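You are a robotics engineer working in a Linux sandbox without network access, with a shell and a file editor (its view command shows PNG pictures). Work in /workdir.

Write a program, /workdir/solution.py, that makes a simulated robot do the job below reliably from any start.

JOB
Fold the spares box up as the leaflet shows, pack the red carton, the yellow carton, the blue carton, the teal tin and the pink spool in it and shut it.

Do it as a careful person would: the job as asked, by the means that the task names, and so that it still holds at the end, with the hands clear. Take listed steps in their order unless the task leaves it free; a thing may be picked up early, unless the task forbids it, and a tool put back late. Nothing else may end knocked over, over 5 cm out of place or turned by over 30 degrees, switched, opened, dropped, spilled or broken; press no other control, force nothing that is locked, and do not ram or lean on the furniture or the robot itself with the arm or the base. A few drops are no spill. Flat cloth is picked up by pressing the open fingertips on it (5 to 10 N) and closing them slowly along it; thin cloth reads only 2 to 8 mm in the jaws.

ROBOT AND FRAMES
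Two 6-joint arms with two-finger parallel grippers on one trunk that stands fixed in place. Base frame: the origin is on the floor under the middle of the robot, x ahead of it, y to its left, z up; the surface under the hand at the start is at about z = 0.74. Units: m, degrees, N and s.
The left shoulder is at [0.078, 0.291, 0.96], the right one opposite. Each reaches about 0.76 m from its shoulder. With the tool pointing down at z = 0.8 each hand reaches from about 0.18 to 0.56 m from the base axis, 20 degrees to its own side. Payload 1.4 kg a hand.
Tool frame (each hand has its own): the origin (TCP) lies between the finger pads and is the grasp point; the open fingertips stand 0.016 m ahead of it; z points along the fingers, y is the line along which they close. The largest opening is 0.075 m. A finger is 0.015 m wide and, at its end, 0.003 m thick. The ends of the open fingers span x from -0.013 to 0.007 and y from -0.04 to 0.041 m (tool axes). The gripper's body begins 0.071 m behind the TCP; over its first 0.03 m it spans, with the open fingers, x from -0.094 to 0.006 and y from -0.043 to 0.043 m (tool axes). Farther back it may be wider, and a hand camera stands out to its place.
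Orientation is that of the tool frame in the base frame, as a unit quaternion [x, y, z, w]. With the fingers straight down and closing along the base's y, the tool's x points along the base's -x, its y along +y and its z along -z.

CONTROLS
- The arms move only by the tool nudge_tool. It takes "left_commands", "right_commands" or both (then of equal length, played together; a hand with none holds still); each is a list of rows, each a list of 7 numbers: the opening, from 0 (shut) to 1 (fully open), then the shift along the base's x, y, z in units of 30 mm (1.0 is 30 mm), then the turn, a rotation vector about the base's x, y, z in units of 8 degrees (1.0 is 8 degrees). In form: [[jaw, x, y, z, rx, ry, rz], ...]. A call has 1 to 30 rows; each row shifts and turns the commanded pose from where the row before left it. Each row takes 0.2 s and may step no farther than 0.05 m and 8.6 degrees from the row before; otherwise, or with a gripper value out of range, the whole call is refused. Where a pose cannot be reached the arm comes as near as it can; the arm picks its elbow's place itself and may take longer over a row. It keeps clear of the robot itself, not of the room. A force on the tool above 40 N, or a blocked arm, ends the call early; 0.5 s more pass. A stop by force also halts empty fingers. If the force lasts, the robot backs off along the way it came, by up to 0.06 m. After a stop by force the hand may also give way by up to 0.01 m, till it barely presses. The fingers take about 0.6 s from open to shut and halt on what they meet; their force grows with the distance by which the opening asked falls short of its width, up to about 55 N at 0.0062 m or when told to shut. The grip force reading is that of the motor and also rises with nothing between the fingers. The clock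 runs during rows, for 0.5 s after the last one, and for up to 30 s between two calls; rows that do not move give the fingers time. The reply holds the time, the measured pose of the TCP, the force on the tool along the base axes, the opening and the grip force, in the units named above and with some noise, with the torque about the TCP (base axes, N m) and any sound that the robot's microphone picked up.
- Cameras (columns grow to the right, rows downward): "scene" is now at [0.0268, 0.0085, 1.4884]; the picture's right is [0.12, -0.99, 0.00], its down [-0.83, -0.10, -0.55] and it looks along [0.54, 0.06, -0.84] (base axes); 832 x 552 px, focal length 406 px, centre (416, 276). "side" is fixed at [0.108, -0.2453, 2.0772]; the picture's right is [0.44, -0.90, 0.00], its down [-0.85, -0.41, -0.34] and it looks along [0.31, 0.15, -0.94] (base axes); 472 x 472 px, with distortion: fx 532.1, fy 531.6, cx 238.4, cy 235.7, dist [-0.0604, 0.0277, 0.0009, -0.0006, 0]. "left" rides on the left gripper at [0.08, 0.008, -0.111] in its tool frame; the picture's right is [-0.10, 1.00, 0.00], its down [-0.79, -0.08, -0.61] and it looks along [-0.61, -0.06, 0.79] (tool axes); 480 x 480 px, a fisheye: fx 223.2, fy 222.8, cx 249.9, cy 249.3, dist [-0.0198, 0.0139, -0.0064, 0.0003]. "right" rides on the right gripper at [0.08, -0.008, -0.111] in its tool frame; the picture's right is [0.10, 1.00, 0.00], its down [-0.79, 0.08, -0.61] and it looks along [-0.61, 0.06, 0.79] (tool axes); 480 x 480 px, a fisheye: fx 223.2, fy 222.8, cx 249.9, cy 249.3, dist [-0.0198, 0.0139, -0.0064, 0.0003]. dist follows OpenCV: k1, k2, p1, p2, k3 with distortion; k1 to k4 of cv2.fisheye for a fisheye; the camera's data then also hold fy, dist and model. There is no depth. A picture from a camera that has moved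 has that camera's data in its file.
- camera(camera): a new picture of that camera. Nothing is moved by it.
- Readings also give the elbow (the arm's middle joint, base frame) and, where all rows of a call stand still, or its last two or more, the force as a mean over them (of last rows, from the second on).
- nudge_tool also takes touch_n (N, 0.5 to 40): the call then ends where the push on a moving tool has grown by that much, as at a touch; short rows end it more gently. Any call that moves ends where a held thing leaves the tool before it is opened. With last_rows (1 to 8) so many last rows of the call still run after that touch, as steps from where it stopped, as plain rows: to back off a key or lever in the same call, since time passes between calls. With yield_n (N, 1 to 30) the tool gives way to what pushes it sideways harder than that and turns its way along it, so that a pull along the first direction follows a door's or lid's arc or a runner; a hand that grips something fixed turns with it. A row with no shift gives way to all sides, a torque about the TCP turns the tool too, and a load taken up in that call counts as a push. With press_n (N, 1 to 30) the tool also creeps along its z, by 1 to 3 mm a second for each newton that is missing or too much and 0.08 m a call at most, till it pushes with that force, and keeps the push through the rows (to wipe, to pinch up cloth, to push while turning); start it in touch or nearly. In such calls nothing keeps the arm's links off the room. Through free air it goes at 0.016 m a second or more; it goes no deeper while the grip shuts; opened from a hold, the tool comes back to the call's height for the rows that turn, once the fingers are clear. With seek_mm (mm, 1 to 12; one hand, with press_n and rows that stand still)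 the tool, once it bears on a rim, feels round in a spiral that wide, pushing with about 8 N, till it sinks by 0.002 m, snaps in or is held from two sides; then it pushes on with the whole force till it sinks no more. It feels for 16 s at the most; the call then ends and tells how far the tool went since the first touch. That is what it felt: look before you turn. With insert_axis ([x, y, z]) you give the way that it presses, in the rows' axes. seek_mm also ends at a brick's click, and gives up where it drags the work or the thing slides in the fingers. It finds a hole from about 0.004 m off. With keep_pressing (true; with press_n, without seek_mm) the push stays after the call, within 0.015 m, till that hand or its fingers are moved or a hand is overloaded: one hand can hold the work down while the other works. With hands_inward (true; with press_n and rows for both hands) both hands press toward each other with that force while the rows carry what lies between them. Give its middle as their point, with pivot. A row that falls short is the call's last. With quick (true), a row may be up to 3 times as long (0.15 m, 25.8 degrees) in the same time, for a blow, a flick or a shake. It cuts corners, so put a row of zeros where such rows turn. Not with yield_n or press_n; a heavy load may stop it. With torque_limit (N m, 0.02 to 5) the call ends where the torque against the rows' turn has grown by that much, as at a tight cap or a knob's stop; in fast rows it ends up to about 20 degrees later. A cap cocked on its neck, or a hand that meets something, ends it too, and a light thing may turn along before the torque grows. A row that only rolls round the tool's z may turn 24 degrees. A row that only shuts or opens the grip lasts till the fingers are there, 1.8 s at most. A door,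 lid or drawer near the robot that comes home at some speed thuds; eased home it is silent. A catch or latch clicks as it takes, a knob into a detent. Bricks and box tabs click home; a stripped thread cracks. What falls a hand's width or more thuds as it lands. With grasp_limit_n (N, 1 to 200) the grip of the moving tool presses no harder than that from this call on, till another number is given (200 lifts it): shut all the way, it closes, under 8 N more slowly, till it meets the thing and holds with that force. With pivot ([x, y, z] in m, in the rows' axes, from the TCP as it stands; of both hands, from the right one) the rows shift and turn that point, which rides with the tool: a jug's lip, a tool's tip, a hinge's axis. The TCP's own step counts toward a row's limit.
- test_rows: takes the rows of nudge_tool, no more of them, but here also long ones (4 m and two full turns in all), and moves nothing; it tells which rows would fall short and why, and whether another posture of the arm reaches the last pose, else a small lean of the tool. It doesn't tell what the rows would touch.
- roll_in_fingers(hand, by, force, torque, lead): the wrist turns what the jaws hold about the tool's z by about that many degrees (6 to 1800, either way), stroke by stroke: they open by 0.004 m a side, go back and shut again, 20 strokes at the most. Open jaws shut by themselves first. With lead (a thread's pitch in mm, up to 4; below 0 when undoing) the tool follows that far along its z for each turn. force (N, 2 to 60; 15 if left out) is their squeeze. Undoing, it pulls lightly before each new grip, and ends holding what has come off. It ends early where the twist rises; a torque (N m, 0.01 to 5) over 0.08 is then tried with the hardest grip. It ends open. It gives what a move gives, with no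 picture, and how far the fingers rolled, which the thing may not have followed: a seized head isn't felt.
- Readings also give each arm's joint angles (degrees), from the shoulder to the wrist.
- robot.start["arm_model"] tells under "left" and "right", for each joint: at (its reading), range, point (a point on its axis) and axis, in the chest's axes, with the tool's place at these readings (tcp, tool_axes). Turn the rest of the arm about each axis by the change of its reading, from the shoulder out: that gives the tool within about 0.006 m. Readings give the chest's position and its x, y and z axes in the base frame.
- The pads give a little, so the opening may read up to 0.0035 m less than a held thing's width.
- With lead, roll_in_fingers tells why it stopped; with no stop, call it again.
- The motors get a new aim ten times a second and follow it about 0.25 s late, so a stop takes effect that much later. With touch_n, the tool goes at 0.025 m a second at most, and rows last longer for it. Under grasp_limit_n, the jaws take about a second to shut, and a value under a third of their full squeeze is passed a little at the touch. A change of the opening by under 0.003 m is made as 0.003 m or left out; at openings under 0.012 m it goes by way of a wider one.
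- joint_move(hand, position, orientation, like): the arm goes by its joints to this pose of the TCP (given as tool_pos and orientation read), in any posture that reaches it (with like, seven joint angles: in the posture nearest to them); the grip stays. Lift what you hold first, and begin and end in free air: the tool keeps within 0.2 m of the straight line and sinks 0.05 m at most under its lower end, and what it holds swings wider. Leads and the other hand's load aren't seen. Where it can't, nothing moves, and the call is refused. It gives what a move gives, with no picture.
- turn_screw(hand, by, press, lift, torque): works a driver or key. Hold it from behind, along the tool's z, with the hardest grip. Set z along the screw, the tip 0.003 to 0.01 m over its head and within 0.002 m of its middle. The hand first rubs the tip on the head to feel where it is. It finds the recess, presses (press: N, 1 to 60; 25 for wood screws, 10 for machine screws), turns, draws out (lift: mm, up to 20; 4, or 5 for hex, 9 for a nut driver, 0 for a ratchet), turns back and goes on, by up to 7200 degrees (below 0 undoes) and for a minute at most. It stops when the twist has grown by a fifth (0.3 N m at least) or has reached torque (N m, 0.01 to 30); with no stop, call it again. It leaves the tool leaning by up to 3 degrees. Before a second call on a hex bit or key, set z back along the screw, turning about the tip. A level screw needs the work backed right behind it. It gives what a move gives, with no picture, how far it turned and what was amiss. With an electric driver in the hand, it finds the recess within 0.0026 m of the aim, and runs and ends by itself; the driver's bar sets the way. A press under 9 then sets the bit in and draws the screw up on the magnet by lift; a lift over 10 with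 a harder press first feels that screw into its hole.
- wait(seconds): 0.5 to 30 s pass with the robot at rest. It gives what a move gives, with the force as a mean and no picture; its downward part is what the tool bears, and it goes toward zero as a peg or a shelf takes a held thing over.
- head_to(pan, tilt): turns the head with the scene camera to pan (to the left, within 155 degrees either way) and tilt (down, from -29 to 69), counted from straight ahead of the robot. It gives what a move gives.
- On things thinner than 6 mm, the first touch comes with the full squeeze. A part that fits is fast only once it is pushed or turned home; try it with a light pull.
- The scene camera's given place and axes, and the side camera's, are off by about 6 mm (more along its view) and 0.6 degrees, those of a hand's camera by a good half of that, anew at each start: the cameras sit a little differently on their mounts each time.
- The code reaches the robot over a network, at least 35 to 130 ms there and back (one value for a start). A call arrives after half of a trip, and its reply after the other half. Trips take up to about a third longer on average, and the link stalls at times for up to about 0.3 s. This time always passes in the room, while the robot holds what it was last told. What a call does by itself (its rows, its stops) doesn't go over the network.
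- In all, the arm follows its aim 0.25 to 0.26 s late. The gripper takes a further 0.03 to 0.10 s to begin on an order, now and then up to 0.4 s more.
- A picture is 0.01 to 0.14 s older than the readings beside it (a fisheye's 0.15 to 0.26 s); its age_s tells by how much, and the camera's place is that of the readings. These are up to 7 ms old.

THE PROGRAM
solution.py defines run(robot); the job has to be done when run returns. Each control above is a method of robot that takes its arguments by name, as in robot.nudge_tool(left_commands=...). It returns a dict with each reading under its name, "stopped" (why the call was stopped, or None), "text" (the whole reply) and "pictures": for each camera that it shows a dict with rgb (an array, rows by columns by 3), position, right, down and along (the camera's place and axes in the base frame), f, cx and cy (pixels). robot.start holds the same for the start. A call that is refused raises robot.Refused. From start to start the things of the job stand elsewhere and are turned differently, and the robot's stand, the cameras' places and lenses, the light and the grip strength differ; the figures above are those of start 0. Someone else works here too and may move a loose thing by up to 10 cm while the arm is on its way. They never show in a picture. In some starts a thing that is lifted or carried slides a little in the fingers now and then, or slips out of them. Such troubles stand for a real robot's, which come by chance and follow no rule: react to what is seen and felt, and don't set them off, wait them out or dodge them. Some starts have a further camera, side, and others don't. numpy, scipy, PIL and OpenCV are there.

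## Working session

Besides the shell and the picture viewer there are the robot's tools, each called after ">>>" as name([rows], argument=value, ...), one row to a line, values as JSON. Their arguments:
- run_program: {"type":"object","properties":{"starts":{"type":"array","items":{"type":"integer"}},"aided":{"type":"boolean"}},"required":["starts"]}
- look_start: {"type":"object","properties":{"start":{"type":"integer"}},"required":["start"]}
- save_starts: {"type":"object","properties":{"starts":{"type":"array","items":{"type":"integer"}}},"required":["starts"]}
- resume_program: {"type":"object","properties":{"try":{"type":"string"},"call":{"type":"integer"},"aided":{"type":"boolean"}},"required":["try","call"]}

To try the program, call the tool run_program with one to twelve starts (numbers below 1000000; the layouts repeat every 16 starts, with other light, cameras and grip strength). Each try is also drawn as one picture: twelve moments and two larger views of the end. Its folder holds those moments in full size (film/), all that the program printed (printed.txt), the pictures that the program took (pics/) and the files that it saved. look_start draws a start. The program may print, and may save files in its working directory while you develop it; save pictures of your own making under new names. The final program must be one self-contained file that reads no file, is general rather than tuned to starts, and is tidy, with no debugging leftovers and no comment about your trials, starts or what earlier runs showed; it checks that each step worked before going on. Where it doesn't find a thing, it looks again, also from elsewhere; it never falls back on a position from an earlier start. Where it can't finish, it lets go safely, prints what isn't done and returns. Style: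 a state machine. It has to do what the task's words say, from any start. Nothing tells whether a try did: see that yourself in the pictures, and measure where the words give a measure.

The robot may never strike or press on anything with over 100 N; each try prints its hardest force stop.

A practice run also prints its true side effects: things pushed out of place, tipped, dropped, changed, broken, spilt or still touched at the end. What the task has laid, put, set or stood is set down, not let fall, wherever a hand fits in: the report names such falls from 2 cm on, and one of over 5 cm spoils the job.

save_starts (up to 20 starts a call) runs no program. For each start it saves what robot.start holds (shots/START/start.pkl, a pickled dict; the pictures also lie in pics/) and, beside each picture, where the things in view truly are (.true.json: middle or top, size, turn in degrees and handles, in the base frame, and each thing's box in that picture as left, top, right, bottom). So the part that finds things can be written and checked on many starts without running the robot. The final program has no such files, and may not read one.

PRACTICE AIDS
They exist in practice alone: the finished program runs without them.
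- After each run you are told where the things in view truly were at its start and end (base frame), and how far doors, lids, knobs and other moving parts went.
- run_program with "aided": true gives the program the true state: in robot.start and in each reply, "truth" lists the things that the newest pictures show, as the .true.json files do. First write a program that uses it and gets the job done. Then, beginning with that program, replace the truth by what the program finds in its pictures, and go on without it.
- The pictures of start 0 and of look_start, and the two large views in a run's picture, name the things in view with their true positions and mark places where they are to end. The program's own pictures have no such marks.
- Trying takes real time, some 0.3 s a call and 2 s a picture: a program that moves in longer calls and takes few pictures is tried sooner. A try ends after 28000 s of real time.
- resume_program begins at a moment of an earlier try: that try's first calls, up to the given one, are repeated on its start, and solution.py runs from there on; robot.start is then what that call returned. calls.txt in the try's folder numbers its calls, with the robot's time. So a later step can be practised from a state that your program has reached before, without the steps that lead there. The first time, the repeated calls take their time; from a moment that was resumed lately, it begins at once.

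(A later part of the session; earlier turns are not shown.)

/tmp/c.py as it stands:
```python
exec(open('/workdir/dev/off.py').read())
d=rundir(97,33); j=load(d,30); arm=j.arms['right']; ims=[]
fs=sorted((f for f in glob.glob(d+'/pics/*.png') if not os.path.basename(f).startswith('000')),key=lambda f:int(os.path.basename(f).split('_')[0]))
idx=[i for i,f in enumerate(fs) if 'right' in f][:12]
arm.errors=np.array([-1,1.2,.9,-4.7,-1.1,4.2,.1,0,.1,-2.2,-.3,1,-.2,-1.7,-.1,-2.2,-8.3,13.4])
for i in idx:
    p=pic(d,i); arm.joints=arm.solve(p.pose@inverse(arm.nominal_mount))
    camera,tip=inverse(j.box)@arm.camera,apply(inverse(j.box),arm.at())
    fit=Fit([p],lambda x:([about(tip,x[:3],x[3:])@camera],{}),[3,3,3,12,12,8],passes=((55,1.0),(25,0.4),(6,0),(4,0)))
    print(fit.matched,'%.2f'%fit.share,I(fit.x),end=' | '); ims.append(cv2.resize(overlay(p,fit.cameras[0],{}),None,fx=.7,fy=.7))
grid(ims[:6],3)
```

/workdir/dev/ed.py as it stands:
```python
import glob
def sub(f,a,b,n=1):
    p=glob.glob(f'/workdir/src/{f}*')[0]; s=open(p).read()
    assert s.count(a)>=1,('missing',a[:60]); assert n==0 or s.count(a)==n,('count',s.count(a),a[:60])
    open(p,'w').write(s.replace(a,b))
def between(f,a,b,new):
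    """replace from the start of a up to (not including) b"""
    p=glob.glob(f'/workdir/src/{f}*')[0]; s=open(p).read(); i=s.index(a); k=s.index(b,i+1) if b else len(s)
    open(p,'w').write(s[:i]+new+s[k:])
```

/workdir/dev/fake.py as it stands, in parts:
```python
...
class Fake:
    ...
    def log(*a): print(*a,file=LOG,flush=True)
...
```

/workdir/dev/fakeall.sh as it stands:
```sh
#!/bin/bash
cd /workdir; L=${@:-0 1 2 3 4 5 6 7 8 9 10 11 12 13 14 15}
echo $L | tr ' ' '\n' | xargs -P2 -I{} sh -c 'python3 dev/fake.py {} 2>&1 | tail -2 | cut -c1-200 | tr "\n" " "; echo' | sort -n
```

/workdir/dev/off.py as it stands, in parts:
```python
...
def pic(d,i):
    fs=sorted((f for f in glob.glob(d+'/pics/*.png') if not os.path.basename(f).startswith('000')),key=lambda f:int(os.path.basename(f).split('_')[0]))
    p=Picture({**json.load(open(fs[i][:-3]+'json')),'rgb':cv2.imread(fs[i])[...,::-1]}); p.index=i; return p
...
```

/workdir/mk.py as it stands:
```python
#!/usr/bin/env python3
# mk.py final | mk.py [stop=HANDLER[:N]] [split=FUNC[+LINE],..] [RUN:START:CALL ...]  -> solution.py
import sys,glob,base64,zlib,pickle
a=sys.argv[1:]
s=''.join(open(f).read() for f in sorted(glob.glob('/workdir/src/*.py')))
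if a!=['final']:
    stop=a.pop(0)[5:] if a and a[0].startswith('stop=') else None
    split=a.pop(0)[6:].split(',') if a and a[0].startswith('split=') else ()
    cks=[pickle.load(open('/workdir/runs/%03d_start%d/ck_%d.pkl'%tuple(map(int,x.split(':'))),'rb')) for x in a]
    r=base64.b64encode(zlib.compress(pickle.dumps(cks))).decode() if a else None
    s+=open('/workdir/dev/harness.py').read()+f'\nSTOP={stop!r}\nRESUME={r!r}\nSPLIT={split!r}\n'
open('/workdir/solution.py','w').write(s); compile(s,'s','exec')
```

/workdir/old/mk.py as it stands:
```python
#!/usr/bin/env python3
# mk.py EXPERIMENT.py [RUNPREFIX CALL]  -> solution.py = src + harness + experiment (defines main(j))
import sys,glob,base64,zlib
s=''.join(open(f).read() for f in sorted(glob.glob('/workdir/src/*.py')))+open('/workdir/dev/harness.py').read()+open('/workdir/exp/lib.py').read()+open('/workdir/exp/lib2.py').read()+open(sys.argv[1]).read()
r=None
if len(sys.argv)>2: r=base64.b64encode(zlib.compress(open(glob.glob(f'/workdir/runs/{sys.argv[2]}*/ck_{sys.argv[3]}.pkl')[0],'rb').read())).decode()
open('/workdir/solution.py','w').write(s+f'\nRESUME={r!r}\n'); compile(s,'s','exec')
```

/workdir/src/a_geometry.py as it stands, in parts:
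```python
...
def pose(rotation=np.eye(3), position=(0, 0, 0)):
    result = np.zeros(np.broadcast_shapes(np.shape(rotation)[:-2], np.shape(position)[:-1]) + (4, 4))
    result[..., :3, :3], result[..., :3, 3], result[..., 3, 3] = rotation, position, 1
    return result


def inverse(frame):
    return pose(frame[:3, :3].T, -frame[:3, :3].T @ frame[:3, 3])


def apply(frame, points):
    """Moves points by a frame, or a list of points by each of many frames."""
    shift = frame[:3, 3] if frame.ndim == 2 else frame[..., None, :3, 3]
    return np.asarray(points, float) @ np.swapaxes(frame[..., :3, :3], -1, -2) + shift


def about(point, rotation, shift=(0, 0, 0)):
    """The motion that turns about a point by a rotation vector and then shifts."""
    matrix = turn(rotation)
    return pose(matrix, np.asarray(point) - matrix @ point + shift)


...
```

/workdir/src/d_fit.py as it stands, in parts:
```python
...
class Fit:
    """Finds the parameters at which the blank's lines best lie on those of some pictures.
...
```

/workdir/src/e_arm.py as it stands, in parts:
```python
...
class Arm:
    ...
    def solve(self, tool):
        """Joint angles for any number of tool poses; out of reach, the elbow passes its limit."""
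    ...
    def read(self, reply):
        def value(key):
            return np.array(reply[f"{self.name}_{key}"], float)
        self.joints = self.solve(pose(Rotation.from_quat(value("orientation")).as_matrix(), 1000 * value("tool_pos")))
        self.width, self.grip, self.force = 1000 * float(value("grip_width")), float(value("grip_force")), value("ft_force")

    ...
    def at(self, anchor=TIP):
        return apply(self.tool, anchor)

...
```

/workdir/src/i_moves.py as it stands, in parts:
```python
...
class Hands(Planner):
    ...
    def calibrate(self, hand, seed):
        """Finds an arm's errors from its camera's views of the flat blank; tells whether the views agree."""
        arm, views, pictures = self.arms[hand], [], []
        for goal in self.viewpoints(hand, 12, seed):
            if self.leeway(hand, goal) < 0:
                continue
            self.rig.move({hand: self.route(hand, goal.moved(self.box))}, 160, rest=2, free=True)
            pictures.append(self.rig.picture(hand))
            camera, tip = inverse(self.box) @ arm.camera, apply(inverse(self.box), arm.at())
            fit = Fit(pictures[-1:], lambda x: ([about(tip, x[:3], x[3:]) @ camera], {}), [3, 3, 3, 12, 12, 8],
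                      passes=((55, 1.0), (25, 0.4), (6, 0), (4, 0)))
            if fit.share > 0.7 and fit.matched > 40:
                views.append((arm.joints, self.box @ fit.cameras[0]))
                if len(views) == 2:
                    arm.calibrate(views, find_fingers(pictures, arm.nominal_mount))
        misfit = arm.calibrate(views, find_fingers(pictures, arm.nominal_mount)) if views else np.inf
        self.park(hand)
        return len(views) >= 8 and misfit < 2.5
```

View /tmp/a.png

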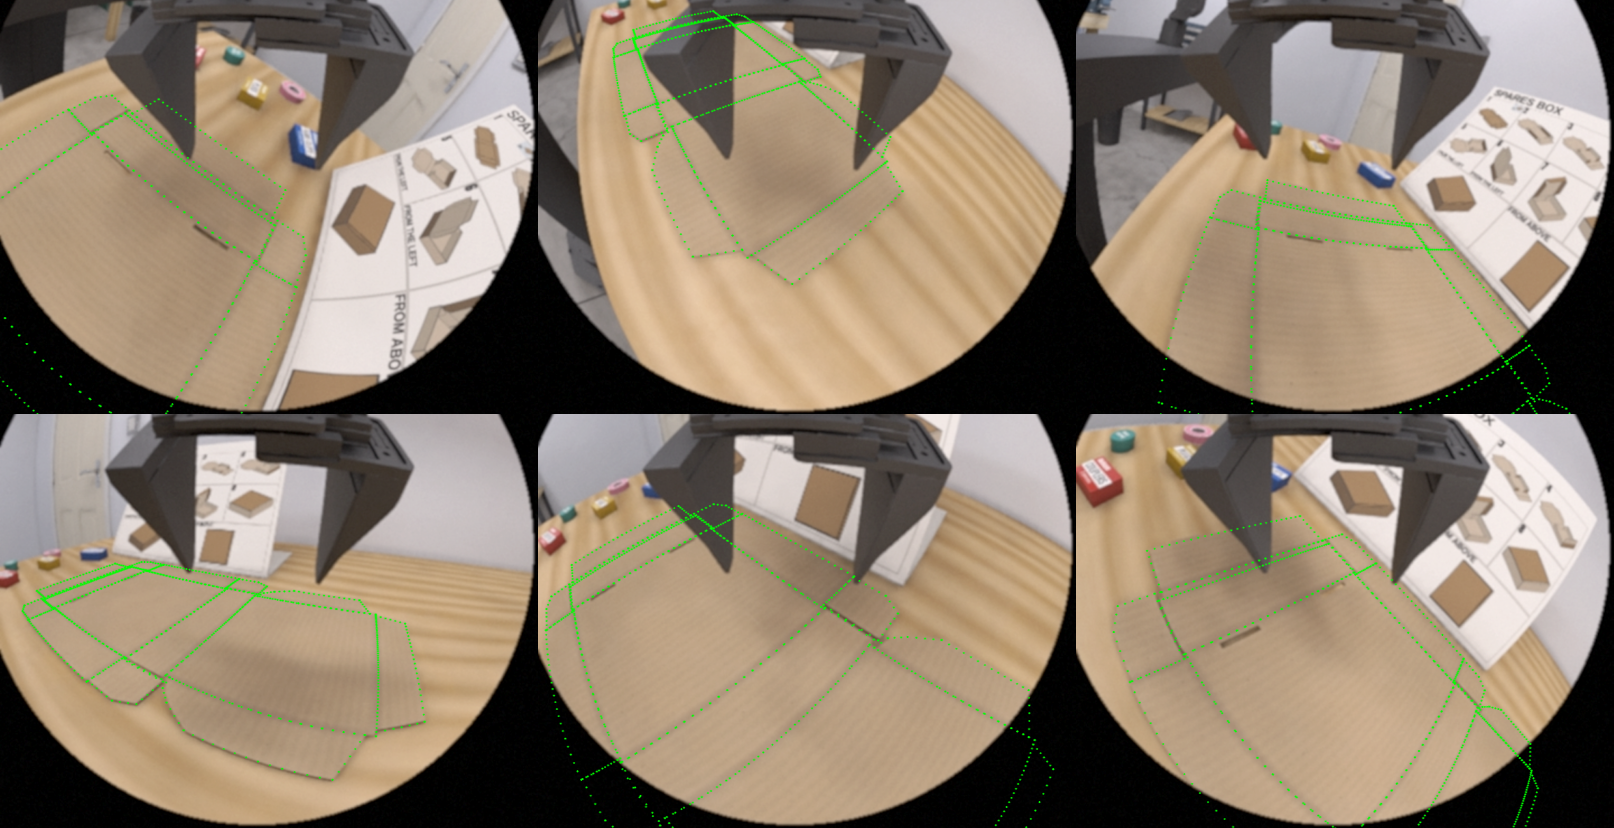

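```bash
cd /workdir; for r in 081 089 094 097; do grep -h " cal " runs/${r}_*/log.txt | sed 's/.*(\([0-9]*\), np.float64(\([0-9.]*\)).*/\1:\2/' | tr '\n' ' '; echo; done; sed -n '/def calibrate/,/^def /p' src/e_arm.py; sed -n '/^def find_fingers/,$p' src/e_arm.py; cat >> /tmp/c.py <<'E'
print(); R=[]
for i in idx:
    p=pic(d,i); arm.joints=arm.solve(p.pose@inverse(arm.nominal_mount))
    for o in ((0,0,0,0,60,0),(0,0,15,40,0,0),(0,0,0,-50,30,0),(8,0,0,0,-45,0),(0,0,-20,0,0,0)):
        tip=apply(inverse(j.box),arm.at()); c0=inverse(j.box)@arm.camera; camera=about(tip,o[:3],o[3:])@c0
        fit=Fit([p],lambda x:([about(tip,x[:3],x[3:])@camera],{}),[3,3,3,12,12,8],passes=((55,1.0),(25,0.4),(6,0),(4,0)))
        if np.linalg.norm((fit.cameras[0]-c0)[:3,3])>8: R.append((round(fit.share,2),fit.matched))
print(len(R),[(float(a),b) for a,b in sorted(R)[-10:]])
E
python3 /tmp/c.py | tail -1
```

```text
9:0.7 12:1.44 11:0.78 12:0.91 12:1.14 10:0.9 12:0.67 12:0.82 12:0.88 12:0.9 12:1.01 12:0.94 11:0.77 12:1.03 11:0.91 12:0.81 12:0.86 12:0.8 10:0.82 11:0.93 12:0.89 11:0.96 12:0.95 12:0.9 
12:0.65 12:0.87 11:0.84 12:0.8 12:0.88 12:0.65 12:0.94 12:1.0 12:0.97 12:0.86 12:0.66 12:0.8 10:1.03 12:0.9 11:0.78 12:1.05 12:0.79 10:1.0 11:1.12 12:1.04 11:0.96 12:0.91 12:0.94 12:0.76 
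12:0.71 12:0.82 12:0.94 12:0.8 12:0.87 12:0.86 12:0.98 12:0.98 12:0.98 12:0.87 12:0.68 12:0.77 12:0.8 9:0.83 11:1.28 12:1.11 11:0.84 12:0.96 12:1.12 12:0.77 
12:0.92 12:0.86 12:0.85 11:1.03 11:1.39 12:0.99 12:0.85 12:0.96 12:0.66 12:0.7 12:0.81 12:0.77 12:0.78 12:0.91 12:0.86 6:1.01 6:0.92 3:0.61 4:0.77 5:0.63 6:0.81 11:1.56 12:0.97 12:0.96 12:0.89 12:0.95 12:0.75 12:0.98 10:0.84 
    def calibrate(self, views, finger_marks):
        """Fits the errors to camera poses seen at some postures and to where the own fingers show."""
        picture, points, pixels, across = finger_marks

        def misfit(errors):
            mount = self.mount(errors)
            parts = [errors / self.ERROR_SPREAD,
                     ((picture.pixels(apply(inverse(mount), points)) - pixels) * across).sum(1) / 0.6]
            for joints, camera in views:
                told, seen = self.true_tool(joints, errors), camera @ inverse(mount)
                below = vec(*seen[:2, 3], TABLE_Z)
                motion = told @ inverse(seen)
                parts += [(apply(motion, below) - below) / 0.7, rotvec(motion) / 0.3]
            return np.concatenate(parts)
        result = least_squares(misfit, self.errors, loss="soft_l1", f_scale=2.0, x_scale=self.ERROR_SPREAD)
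        self.errors = result.x
        return np.sqrt(np.mean(result.fun[18:] ** 2))


def find_fingers(pictures, mount):
def find_fingers(pictures, mount):
    """Points on the open fingers' outline, where a hand's pictures show them, and the outline's normals there."""
    picture = pictures[0]
    red = cv2.GaussianBlur(np.median([p.rgb[..., 0] for p in pictures], axis=0).astype(np.float32), (0, 0), 0.7)
    outline = [(5.7, np.interp(z, (-42.5, -12.6, 13.5), (57.5, 44.3, 40.2)), z) for z in (-36, -28, -20, -6, 0, 5, 10)]
    points = np.array([vec(x, s * y, z) for s in (-1, 1) for x, y, z in outline + [(5.2, 39, 15.5)] * 4])
    outward = np.array([n for s in (-1, 1) for n in [s * Y] * len(outline) + [Z] * 4])

    def show(places):
        return picture.pixels(apply(inverse(mount), places))
    across = unit(show(points + outward) - show(points))
    shifts = np.mgrid[-9:9.1:0.75, -8:8.1:0.5, -9:9.1:0.75].reshape(3, -1).T
    shown = show(points + shifts[:, None])
    contrast = picture.sample(shown + 1.5 * across, red) - picture.sample(shown - 1.5 * across, red)
    pixels = shown[contrast.sum(1).argmax()]
    offsets = np.arange(-3, 3.1, 0.25)
    rise = np.maximum(np.gradient(picture.sample(pixels[:, None] + across[:, None] * offsets[:, None], red), axis=1), 1e-3) ** 3
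    return picture, points, pixels + across * (rise @ offsets / rise.sum(1))[:, None], across


50 [(0.35, 28), (0.35, 42), (0.36, 60), (0.37, 40), (0.37, 42), (0.38, 74), (0.39, 72), (0.4, 54), (0.45, 58), (0.47, 44)]
```

```bash
cd /workdir; python3 - <<'E'
import glob,re,numpy as np
out=[]
for d in sorted(glob.glob('/workdir/runs/08[19]*')+glob.glob('/workdir/runs/09[47]*')):
    t=open(d+'/log.txt').read().split(' shut t=')[0]
    s=[float(x) for x in re.findall(r'look \d+ \d+ (\d\.\d\d)',t)]
    out.append((min(s),np.median(s),s[0],d[-11:]))
for o in sorted(out)[:8]: print('%.2f %.2f %.2f %s'%o)
print('first',sorted(o[2] for o in out)[:6])
exec(open('/workdir/dev/ed.py').read())
sub('i_','if fit.share > 0.7 and fit.matched > 40:','if fit.share > 0.53 and fit.matched > 35:')
E
grep "^@" runs/097_start17/log.txt | sed -n '/shut/,$p' | head -4; for s in 18 19 47; do grep "^@.*shut" runs/097_start$s/log.txt | head -1; done; sed -i "s/DEV.job=j; j.turns=Counter(); return j/DEV.job=j; j.turns=Counter(); j.rigid=tuple(TRAY)*(list(State).index(j.stage)>6); j.angles.update({n:TRAY[n] for n in j.rigid}); return j/" dev/harness.py; grep -n "def look" -A14 dev/fake.py
```

```text
0.34 0.90 0.97 081_start10
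0.36 0.94 0.95 081_start14
0.41 0.92 0.97 081_start11
0.42 0.90 0.97 /081_start3
0.43 0.90 0.99 089_start39
0.46 0.94 0.99 081_start15
0.60 0.91 0.95 /081_start1
0.61 0.91 0.97 094_start38
first [0.92, 0.93, 0.94, 0.95, 0.95, 0.95]
@ 689 shut t=1639
@ 757 recover t=1735
@ 768 shut t=1759
@ 779 recover t=1781
@ 664 shut t=1605
@ 759 shut t=1785
@ 685 shut t=1637
```

```bash
cd /workdir; grep -n "look" dev/fake.py | cut -c1-220; dev/fakeall.sh 1 3 2>&1 | tail -5 | cut -c1-300
```

```text
25:Job.find_spares=fsp; Job.view=Job.close_look=Job.check_hold=lambda *a:None
26:Job.look=lambda j,v=(),g=({},),slack=0,held=0:(j.angles.update(g[0]),setattr(j,"likeness",1))
The box is folded, packed and shut. 1 [468 -151] SHUT calls 481 t=1426 cpu 119 
The box is folded, packed and shut. 3 [398 -147] SHUT calls 472 t=1399 cpu 110 
```

```bash
cd /workdir; ./mk.py 97:17:768
```

```text
(no output)
```

>>> resume_program(try="097_start17", call=768, aided=true)

```text
start 17: the program ran to its end; ended at 2000 s after 104 calls; force stops 0; side effects: none; picture: runs/098_start17/film.png
truly, at the start (base frame, m): spares box middle [0.468, -0.151, 0.741], turned -179.0 degrees; red carton middle [0.32, 0.16, 0.751], turned -66.0 degrees; spares box inside top [0.468, -0.153, 0.743], turned -179.0 degrees; yellow carton middle [0.444, 0.179, 0.751], turned -77.0 degrees; blue carton middle [0.558, 0.137, 0.751], turned -65.0 degrees; teal tin middle [0.356, 0.261, 0.751], turned -65.0 degrees; pink spool middle [0.491, 0.278, 0.748], turned -62.0 degrees; spares box right front ear middle [0.339, -0.036, 0.741], turned to -0.0 degrees (shut 90.0, open 0.0); spares box right side middle [0.341, -0.154, 0.741], turned to 0.0 degrees (shut 90.0, open 0.0); spares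 box front wall middle [0.465, -0.035, 0.741], turned to -0.0 degrees (shut 90.0, open 0.0); spares box wall top middle [0.465, -0.007, 0.741], turned to -0.0 degrees (shut 90.0, open 0.0); spares box inner wall middle [0.464, 0.021, 0.741], turned to 0.0 degrees (shut 90.0, open 0.0); spares box right back ear middle [0.344, -0.269, 0.741], turned to 0.0 degrees (shut 90.0, open 0.0); spares box back wall middle [0.47, -0.267, 0.741], turned to -0.0 degrees (shut 90.0, open 0.0); spares box left front ear middle [0.591, -0.031, 0.741], turned to -0.0 degrees (shut 90.0, open 0.0); spares box left side middle [0.594, -0.148, 0.741], turned to 0.0 degrees (shut 90.0, open 0.0)
truly, at the end (base frame, m): spares box middle [0.398, -0.132, 0.741], turned -179.0 degrees; red carton middle [0.406, -0.103, 0.754], turned -93.0 degrees; spares box inside top [0.398, -0.133, 0.743], turned -179.0 degrees; yellow carton middle [0.338, -0.098, 0.754], turned -88.0 degrees; blue carton middle [0.46, -0.099, 0.754], turned -89.0 degrees; teal tin middle [0.355, -0.172, 0.754], turned -115.0 degrees; pink spool middle [0.437, -0.17, 0.751], turned -117.0 degrees; spares box right back ear middle [0.325, -0.221, 0.766], turned to 89.6 degrees (shut 90.0, open 0.0); spares box back wall middle [0.399, -0.223, 0.766], turned to 89.8 degrees (shut 90.0, open 0.0)
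truly, parts that move: spares box right front ear turns from 90 (shut) to 0 (open) degrees: -0 at the start, -78.9 to 155.3 on the way, 89.6 at the end; spares box right side turns from 90 (shut) to 0 (open) degrees: 0 at the start, 0 to 161.8 on the way, 89.4 at the end; spares box front wall turns from 90 (shut) to 0 (open) degrees: -0 at the start, -3 to 90.5 on the way, 89.4 at the end; spares box wall top turns from 90 (shut) to 0 (open) degrees: -0 at the start, -0.2 to 98 on the way, 86.2 at the end; spares box inner wall turns from 90 (shut) to 0 (open) degrees: 0 at the start, 0 to 108.4 on the way, 93 at the end; spares box right back ear turns from 90 (shut) to 0 (open) degrees: 0 at the start, -78.9 to 159.7 on the way, 89.6 at the end; spares box back wall turns from 90 (shut) to 0 (open) degrees: -0 at the start, -1 to 90.5 on the way, 89.8 at the end; spares box left front ear turns from 90 (shut) to 0 (open) degrees: -0 at the start, -76.9 to 159.7 on the way, 89.6 at the end
Trouble while shutting the lid: the wings don't go into the box
The box is folded, packed and shut.
```

```bash
cd /workdir; ./sm 98
```

```text
17: ~ Fl73(59),BW53(6),L54(31) ~ <<the wings don't go into the box swing_lid<shut_lid.. into the box swing_lid<shut_lid>> BW40,L50,Fl71 BW89,L77,Fl69 BW85,L69,Fl74 BW90,L81,Fl90(96) BW88,L92,Fl88 END 872 t=1999 cpu 47 SHUT
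```

```bash
cd /workdir; (./sh1 98 17 flap 1 60 | tail -9; ./sh1 98 17 shut 2 60 | tail -14;  ./sh1 98 17 shut 3 60) | sed 's/ BE[nf]=[0-9]*//g'
```

```text
790 look 3 110 0.89 d[1 -1 0] err[0 -7 0] BW 50(49) L 49(50)
791 ben26 R[0 -77 220] off[0 -1 -4] F[0 0 0] w19.8 
792 clo1 R[0 -77 220] off[0 -1 -3] F[-1 0 0] w2.1 g33 L=55 BW=46
794 ben30 R[0 -282 76] off[1 1 0] F[-2 0 0] w2.1 g33 Fl=139 L=22 box=[384 -149 24]
795 ben31 R[0 -270 133] off[2 2 -2] F[1 1 -2] w2.1 g33 Fl=82 L=32 BW=6
796 lea2 R[0 -270 133] off[0 1 -2] F[1 0 -1] w24.3 Fl=73
797 lea3 R[-24 -256 157] off[1 1 -1] F[0 1 -1] w24.3 
798 lea1 L[32 89 22] off[0 -1 2] F[-1 0 0] w35.7 WT=87 IW=92 FW=89
# 803 look 4 108 0.73 d[-1 -2 -1] err[0 -8 0] Fl 73(59) BW 53(6) L 54(31)
809 clo1 L[0 88 22] off[-2 1 0] F[0 1 1] w9.0 g38 IW=93 FW=90 box=[383 -152 23]
811 lea1 L[1 89 22] off[-2 0 -2] F[1 -1 -1] w36.0 WT=86 FW=89 box=[398 -157 -2]
815 look 6 137 0.67 d[3 -3 0] err[1 -8 -1] 
spare 16  red carton [9 31] 0.63 h22 err[1 0 1]
spare 16  yellow carton [-60 36] 0.48 h22 err[-2 -1 2]
spare 16  blue carton [62 35] 0.57 h22 err[-1 0 0]
spare 16  teal tin [-40 -40] 0.52 h22 err[2 -1 0]
spare 16  pink spool [41 -39] 0.65 h16 err[2 -1 0]
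= shut_lid back 0.0/0 [6 32 20 15 35] at [399 -165 -3]  moved
818 swi16 L[0 96 25] off[1 7 -1] F[-2 4 1] w0.0 g42 L=30 BW=8 box=[399 -162 -2]
820 swi19 R[0 -124 56] off[10 -10 -29] F[1 -3 2] w0.0 g42 Fl=82 L=57 BW=32 box=[399 -161 -2]
821 swi20 R[0 -73 63] off[12 -22 -41] F[4 -4 1] w0.0 g42 L=48 BW=78 box=[399 -156 -1]
822 swi29 R[0 -61 70] off[12 -26 -48] F[-1 -4 0] w39.3 Fl=73 L=51 FW=90 BW=90 box=[399 -152 -1]
# TROUBLE the wings don't go into the box swing_lid<shut_lid
@ 835 shut t=1934
= shut_lid back 0.0/0 [6 32 20 15 35] at [397 -136 0]  
837 swi16 L[0 96 25] off[1 9 -2] F[-3 3 0] w0.0 g37 L=48 BW=41 box=[397 -133 0]
839 swi19 R[0 -137 48] off[1 -1 -3] F[0 0 0] w0.0 g41 
840 swi20 R[0 -74 64] off[0 -12 -8] F[1 -4 4] w0.0 g41 L=67 BW=90 box=[397 -132 1]
841 swi29 R[0 -61 70] off[-1 5 7] F[-1 0 8] w39.9 L=77 BW=88
842 swi29 R[0 -45 75] off[1 13 24] F[-2 0 14] w74.1 Fl=72 L=79 BW=86
843 swi32 L[0 144 99] off[0 3 -1] F[0 -1 -1] w31.5
844 hol4 R[0 -44 76] off[0 6 10] F[-1 -3 8] w56.1 L=75 BW=90 box=[398 -132 1]
# 846 look 8 140 0.88 d[0 -3 0] err[-1 -7 -1] BW 89(90) L 77(75) Fl 69(72)
847 hol4 R[0 -44 88] off[0 5 -1] F[1 -1 3] w56.4 L=68 BW=86
# 849 look 9 129 0.88 d[0 2 0] err[0 -5 -1] BW 85(86) L 69(68) Fl 74(72)
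850 tuc4 L[0 127 127] off[-1 3 -1] F[-2 1 -1] w31.5 
853 tuc6 L[0 79 97] off[1 3 1] F[0 0 0] w31.8 L=73 BW=85
854 tuc9 L[0 68 93]off[0 7 -5]F[-2 2 1] R[0 -44 88]off[0 4 -2]F[2 0 3] Fl=90 L=76
855 tuc9 L[0 59 93]off[-1 6 -4]F[-4 7 2] R[0 -44 88]off[0 3 -2]F[2 -1 4] Fl=112 L=75
856 tuc9 L[1 63 82]off[-1 4 -2]F[0 3 2] R[0 -44 82]off[0 4 4]F[-1 -2 8] Fl=113 L=78 BW=86
857 tuc9 L[1 65 74]off[-1 2 -2]F[1 1 1] R[0 -44 79]off[0 4 7]F[-2 -2 8] Fl=114 L=80
858 tuc9 L[1 68 66]off[-2 0 0]F[0 3 2] R[0 -44 75]off[0 4 10]F[-2 -2 11] Fl=113 L=82
859 tuc9 L[1 73 58]off[-2 -2 1]F[0 1 0] R[0 -44 72]off[0 4 13]F[-1 -1 11] Fl=112 L=84 BW=87
860 tuc15 R[0 -44 57] off[1 5 29] F[-2 -6 19] w55.8 L=81 BW=90
861 tuc16 L[0 144 99] off[1 3 -1] F[2 0 0] w31.5 Fl=96
# 863 look 10 160 0.92 d[0 -3 0] err[0 -8 -1] BW 90(90) L 81(81) Fl 90(96)
864 pre3 L[0 68 109] off[-1 3 -1] F[-2 2 1] w31.5 Wf=88
865 pre4 L[0 68 49]off[-6 10 -1]F[1 1 7] R[0 -43 51]off[2 7 34]F[-3 -5 23] Fl=89 L=92
866 pre7 R[0 -43 121] off[0 1 -2] F[1 1 -1] w61.8 Fl=88
867 pre8 L[0 144 99] off[0 2 -2] F[1 -1 0] w74.7 
# 871 look 11 177 0.92 d[0 2 0] err[0 -6 -1] BW 88(90) L 92(92) Fl 88(88) Wf 90(88) Wn 89(90)
```

```bash
cd /workdir && wc -l src/*.py && cat mk.py
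```

```text
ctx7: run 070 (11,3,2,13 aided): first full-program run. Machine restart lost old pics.
ctx7: sweep slipped off at ~100deg (arm 5.5mm/N, ff overshoot) -> closed-loop trace(). Roll-over jammed (tabs on floor) with tip z=17 -> go down past IW end, lean 7 inside. Planner: random multi-start. dev/ed.py (sub/between edit helpers), dev/fakeall.sh. Dry run 14/16 (7 far wing -> pack-first fallback idea; 14 red carton near deck; 12 blue far).
Run 071 (11,3,2,13): sides+ears OK on all 4; roll-over failed on 3 of 4; 13 got to wings (recover loop 'fell short').
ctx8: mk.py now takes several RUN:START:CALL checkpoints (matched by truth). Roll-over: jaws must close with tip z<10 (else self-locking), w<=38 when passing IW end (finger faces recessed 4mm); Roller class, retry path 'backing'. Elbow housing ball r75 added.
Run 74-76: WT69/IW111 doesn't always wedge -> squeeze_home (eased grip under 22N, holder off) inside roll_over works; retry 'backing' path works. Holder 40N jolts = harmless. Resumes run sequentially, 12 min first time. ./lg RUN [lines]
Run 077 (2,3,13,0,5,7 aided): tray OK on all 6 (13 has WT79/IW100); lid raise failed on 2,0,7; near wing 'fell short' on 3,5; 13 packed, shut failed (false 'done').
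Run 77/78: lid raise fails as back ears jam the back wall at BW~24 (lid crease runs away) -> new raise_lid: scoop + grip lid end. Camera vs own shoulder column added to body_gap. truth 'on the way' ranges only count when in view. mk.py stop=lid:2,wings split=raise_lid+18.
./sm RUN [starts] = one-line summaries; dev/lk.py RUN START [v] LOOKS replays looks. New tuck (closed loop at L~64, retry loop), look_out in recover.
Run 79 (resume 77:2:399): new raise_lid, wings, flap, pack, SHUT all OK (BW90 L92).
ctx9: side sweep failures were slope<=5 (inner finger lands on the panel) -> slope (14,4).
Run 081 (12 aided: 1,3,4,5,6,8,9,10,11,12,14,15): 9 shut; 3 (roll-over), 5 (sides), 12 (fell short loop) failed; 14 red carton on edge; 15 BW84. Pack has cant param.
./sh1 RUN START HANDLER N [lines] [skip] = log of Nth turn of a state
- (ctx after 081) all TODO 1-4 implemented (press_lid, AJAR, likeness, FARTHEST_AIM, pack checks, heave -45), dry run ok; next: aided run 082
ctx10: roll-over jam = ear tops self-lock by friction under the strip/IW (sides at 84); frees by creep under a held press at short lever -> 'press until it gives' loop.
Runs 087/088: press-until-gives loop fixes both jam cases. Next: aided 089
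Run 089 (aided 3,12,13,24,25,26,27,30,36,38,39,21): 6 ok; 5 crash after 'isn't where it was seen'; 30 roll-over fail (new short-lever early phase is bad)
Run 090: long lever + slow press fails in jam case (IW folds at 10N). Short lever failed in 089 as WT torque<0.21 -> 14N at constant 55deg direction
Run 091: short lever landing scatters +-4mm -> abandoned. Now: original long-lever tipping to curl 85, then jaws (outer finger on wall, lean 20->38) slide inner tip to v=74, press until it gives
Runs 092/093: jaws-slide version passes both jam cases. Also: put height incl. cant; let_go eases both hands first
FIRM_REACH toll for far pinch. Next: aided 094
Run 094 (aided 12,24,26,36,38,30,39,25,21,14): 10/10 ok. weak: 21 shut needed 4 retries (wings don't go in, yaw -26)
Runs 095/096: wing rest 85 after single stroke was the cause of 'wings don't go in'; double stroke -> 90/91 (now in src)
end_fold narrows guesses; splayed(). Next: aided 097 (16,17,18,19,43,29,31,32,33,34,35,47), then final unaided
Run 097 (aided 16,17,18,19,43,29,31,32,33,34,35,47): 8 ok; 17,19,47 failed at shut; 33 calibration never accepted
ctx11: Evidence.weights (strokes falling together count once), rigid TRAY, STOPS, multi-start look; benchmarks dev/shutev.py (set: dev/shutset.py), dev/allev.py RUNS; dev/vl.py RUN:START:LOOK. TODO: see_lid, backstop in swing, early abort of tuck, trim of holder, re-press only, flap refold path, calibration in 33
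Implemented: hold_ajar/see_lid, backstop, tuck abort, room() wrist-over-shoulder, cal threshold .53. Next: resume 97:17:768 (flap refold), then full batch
   103 src/a_geometry.py
   125 src/b_model.py
    50 src/c_picture.py
   206 src/d_fit.py
   106 src/d_spares.py
   195 src/e_arm.py
   150 src/f_rig.py
   113 src/g_watch.py
   183 src/h_plan.py
   278 src/i_moves.py
   334 src/j_tray.py
   251 src/k_lid.py
   108 src/l_pack.py
   201 src/m_machine.py
  2403 total
#!/usr/bin/env python3
# mk.py final | mk.py [stop=HANDLER[:N]] [split=FUNC[+LINE],..] [RUN:START:CALL ...]  -> solution.py
import sys,glob,base64,zlib,pickle
a=sys.argv[1:]
s=''.join(open(f).read() for f in sorted(glob.glob('/workdir/src/*.py')))
if a!=['final']:
    stop=a.pop(0)[5:] if a and a[0].startswith('stop=') else None
    split=a.pop(0)[6:].split(',') if a and a[0].startswith('split=') else ()
    cks=[pickle.load(open('/workdir/runs/%03d_start%d/ck_%d.pkl'%tuple(map(int,x.split(':'))),'rb')) for x in a]
    r=base64.b64encode(zlib.compress(pickle.dumps(cks))).decode() if a else None
    s+=open('/workdir/dev/harness.py').read()+f'\nSTOP={stop!r}\nRESUME={r!r}\nSPLIT={split!r}\n'
open('/workdir/solution.py','w').write(s); compile(s,'s','exec')
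```

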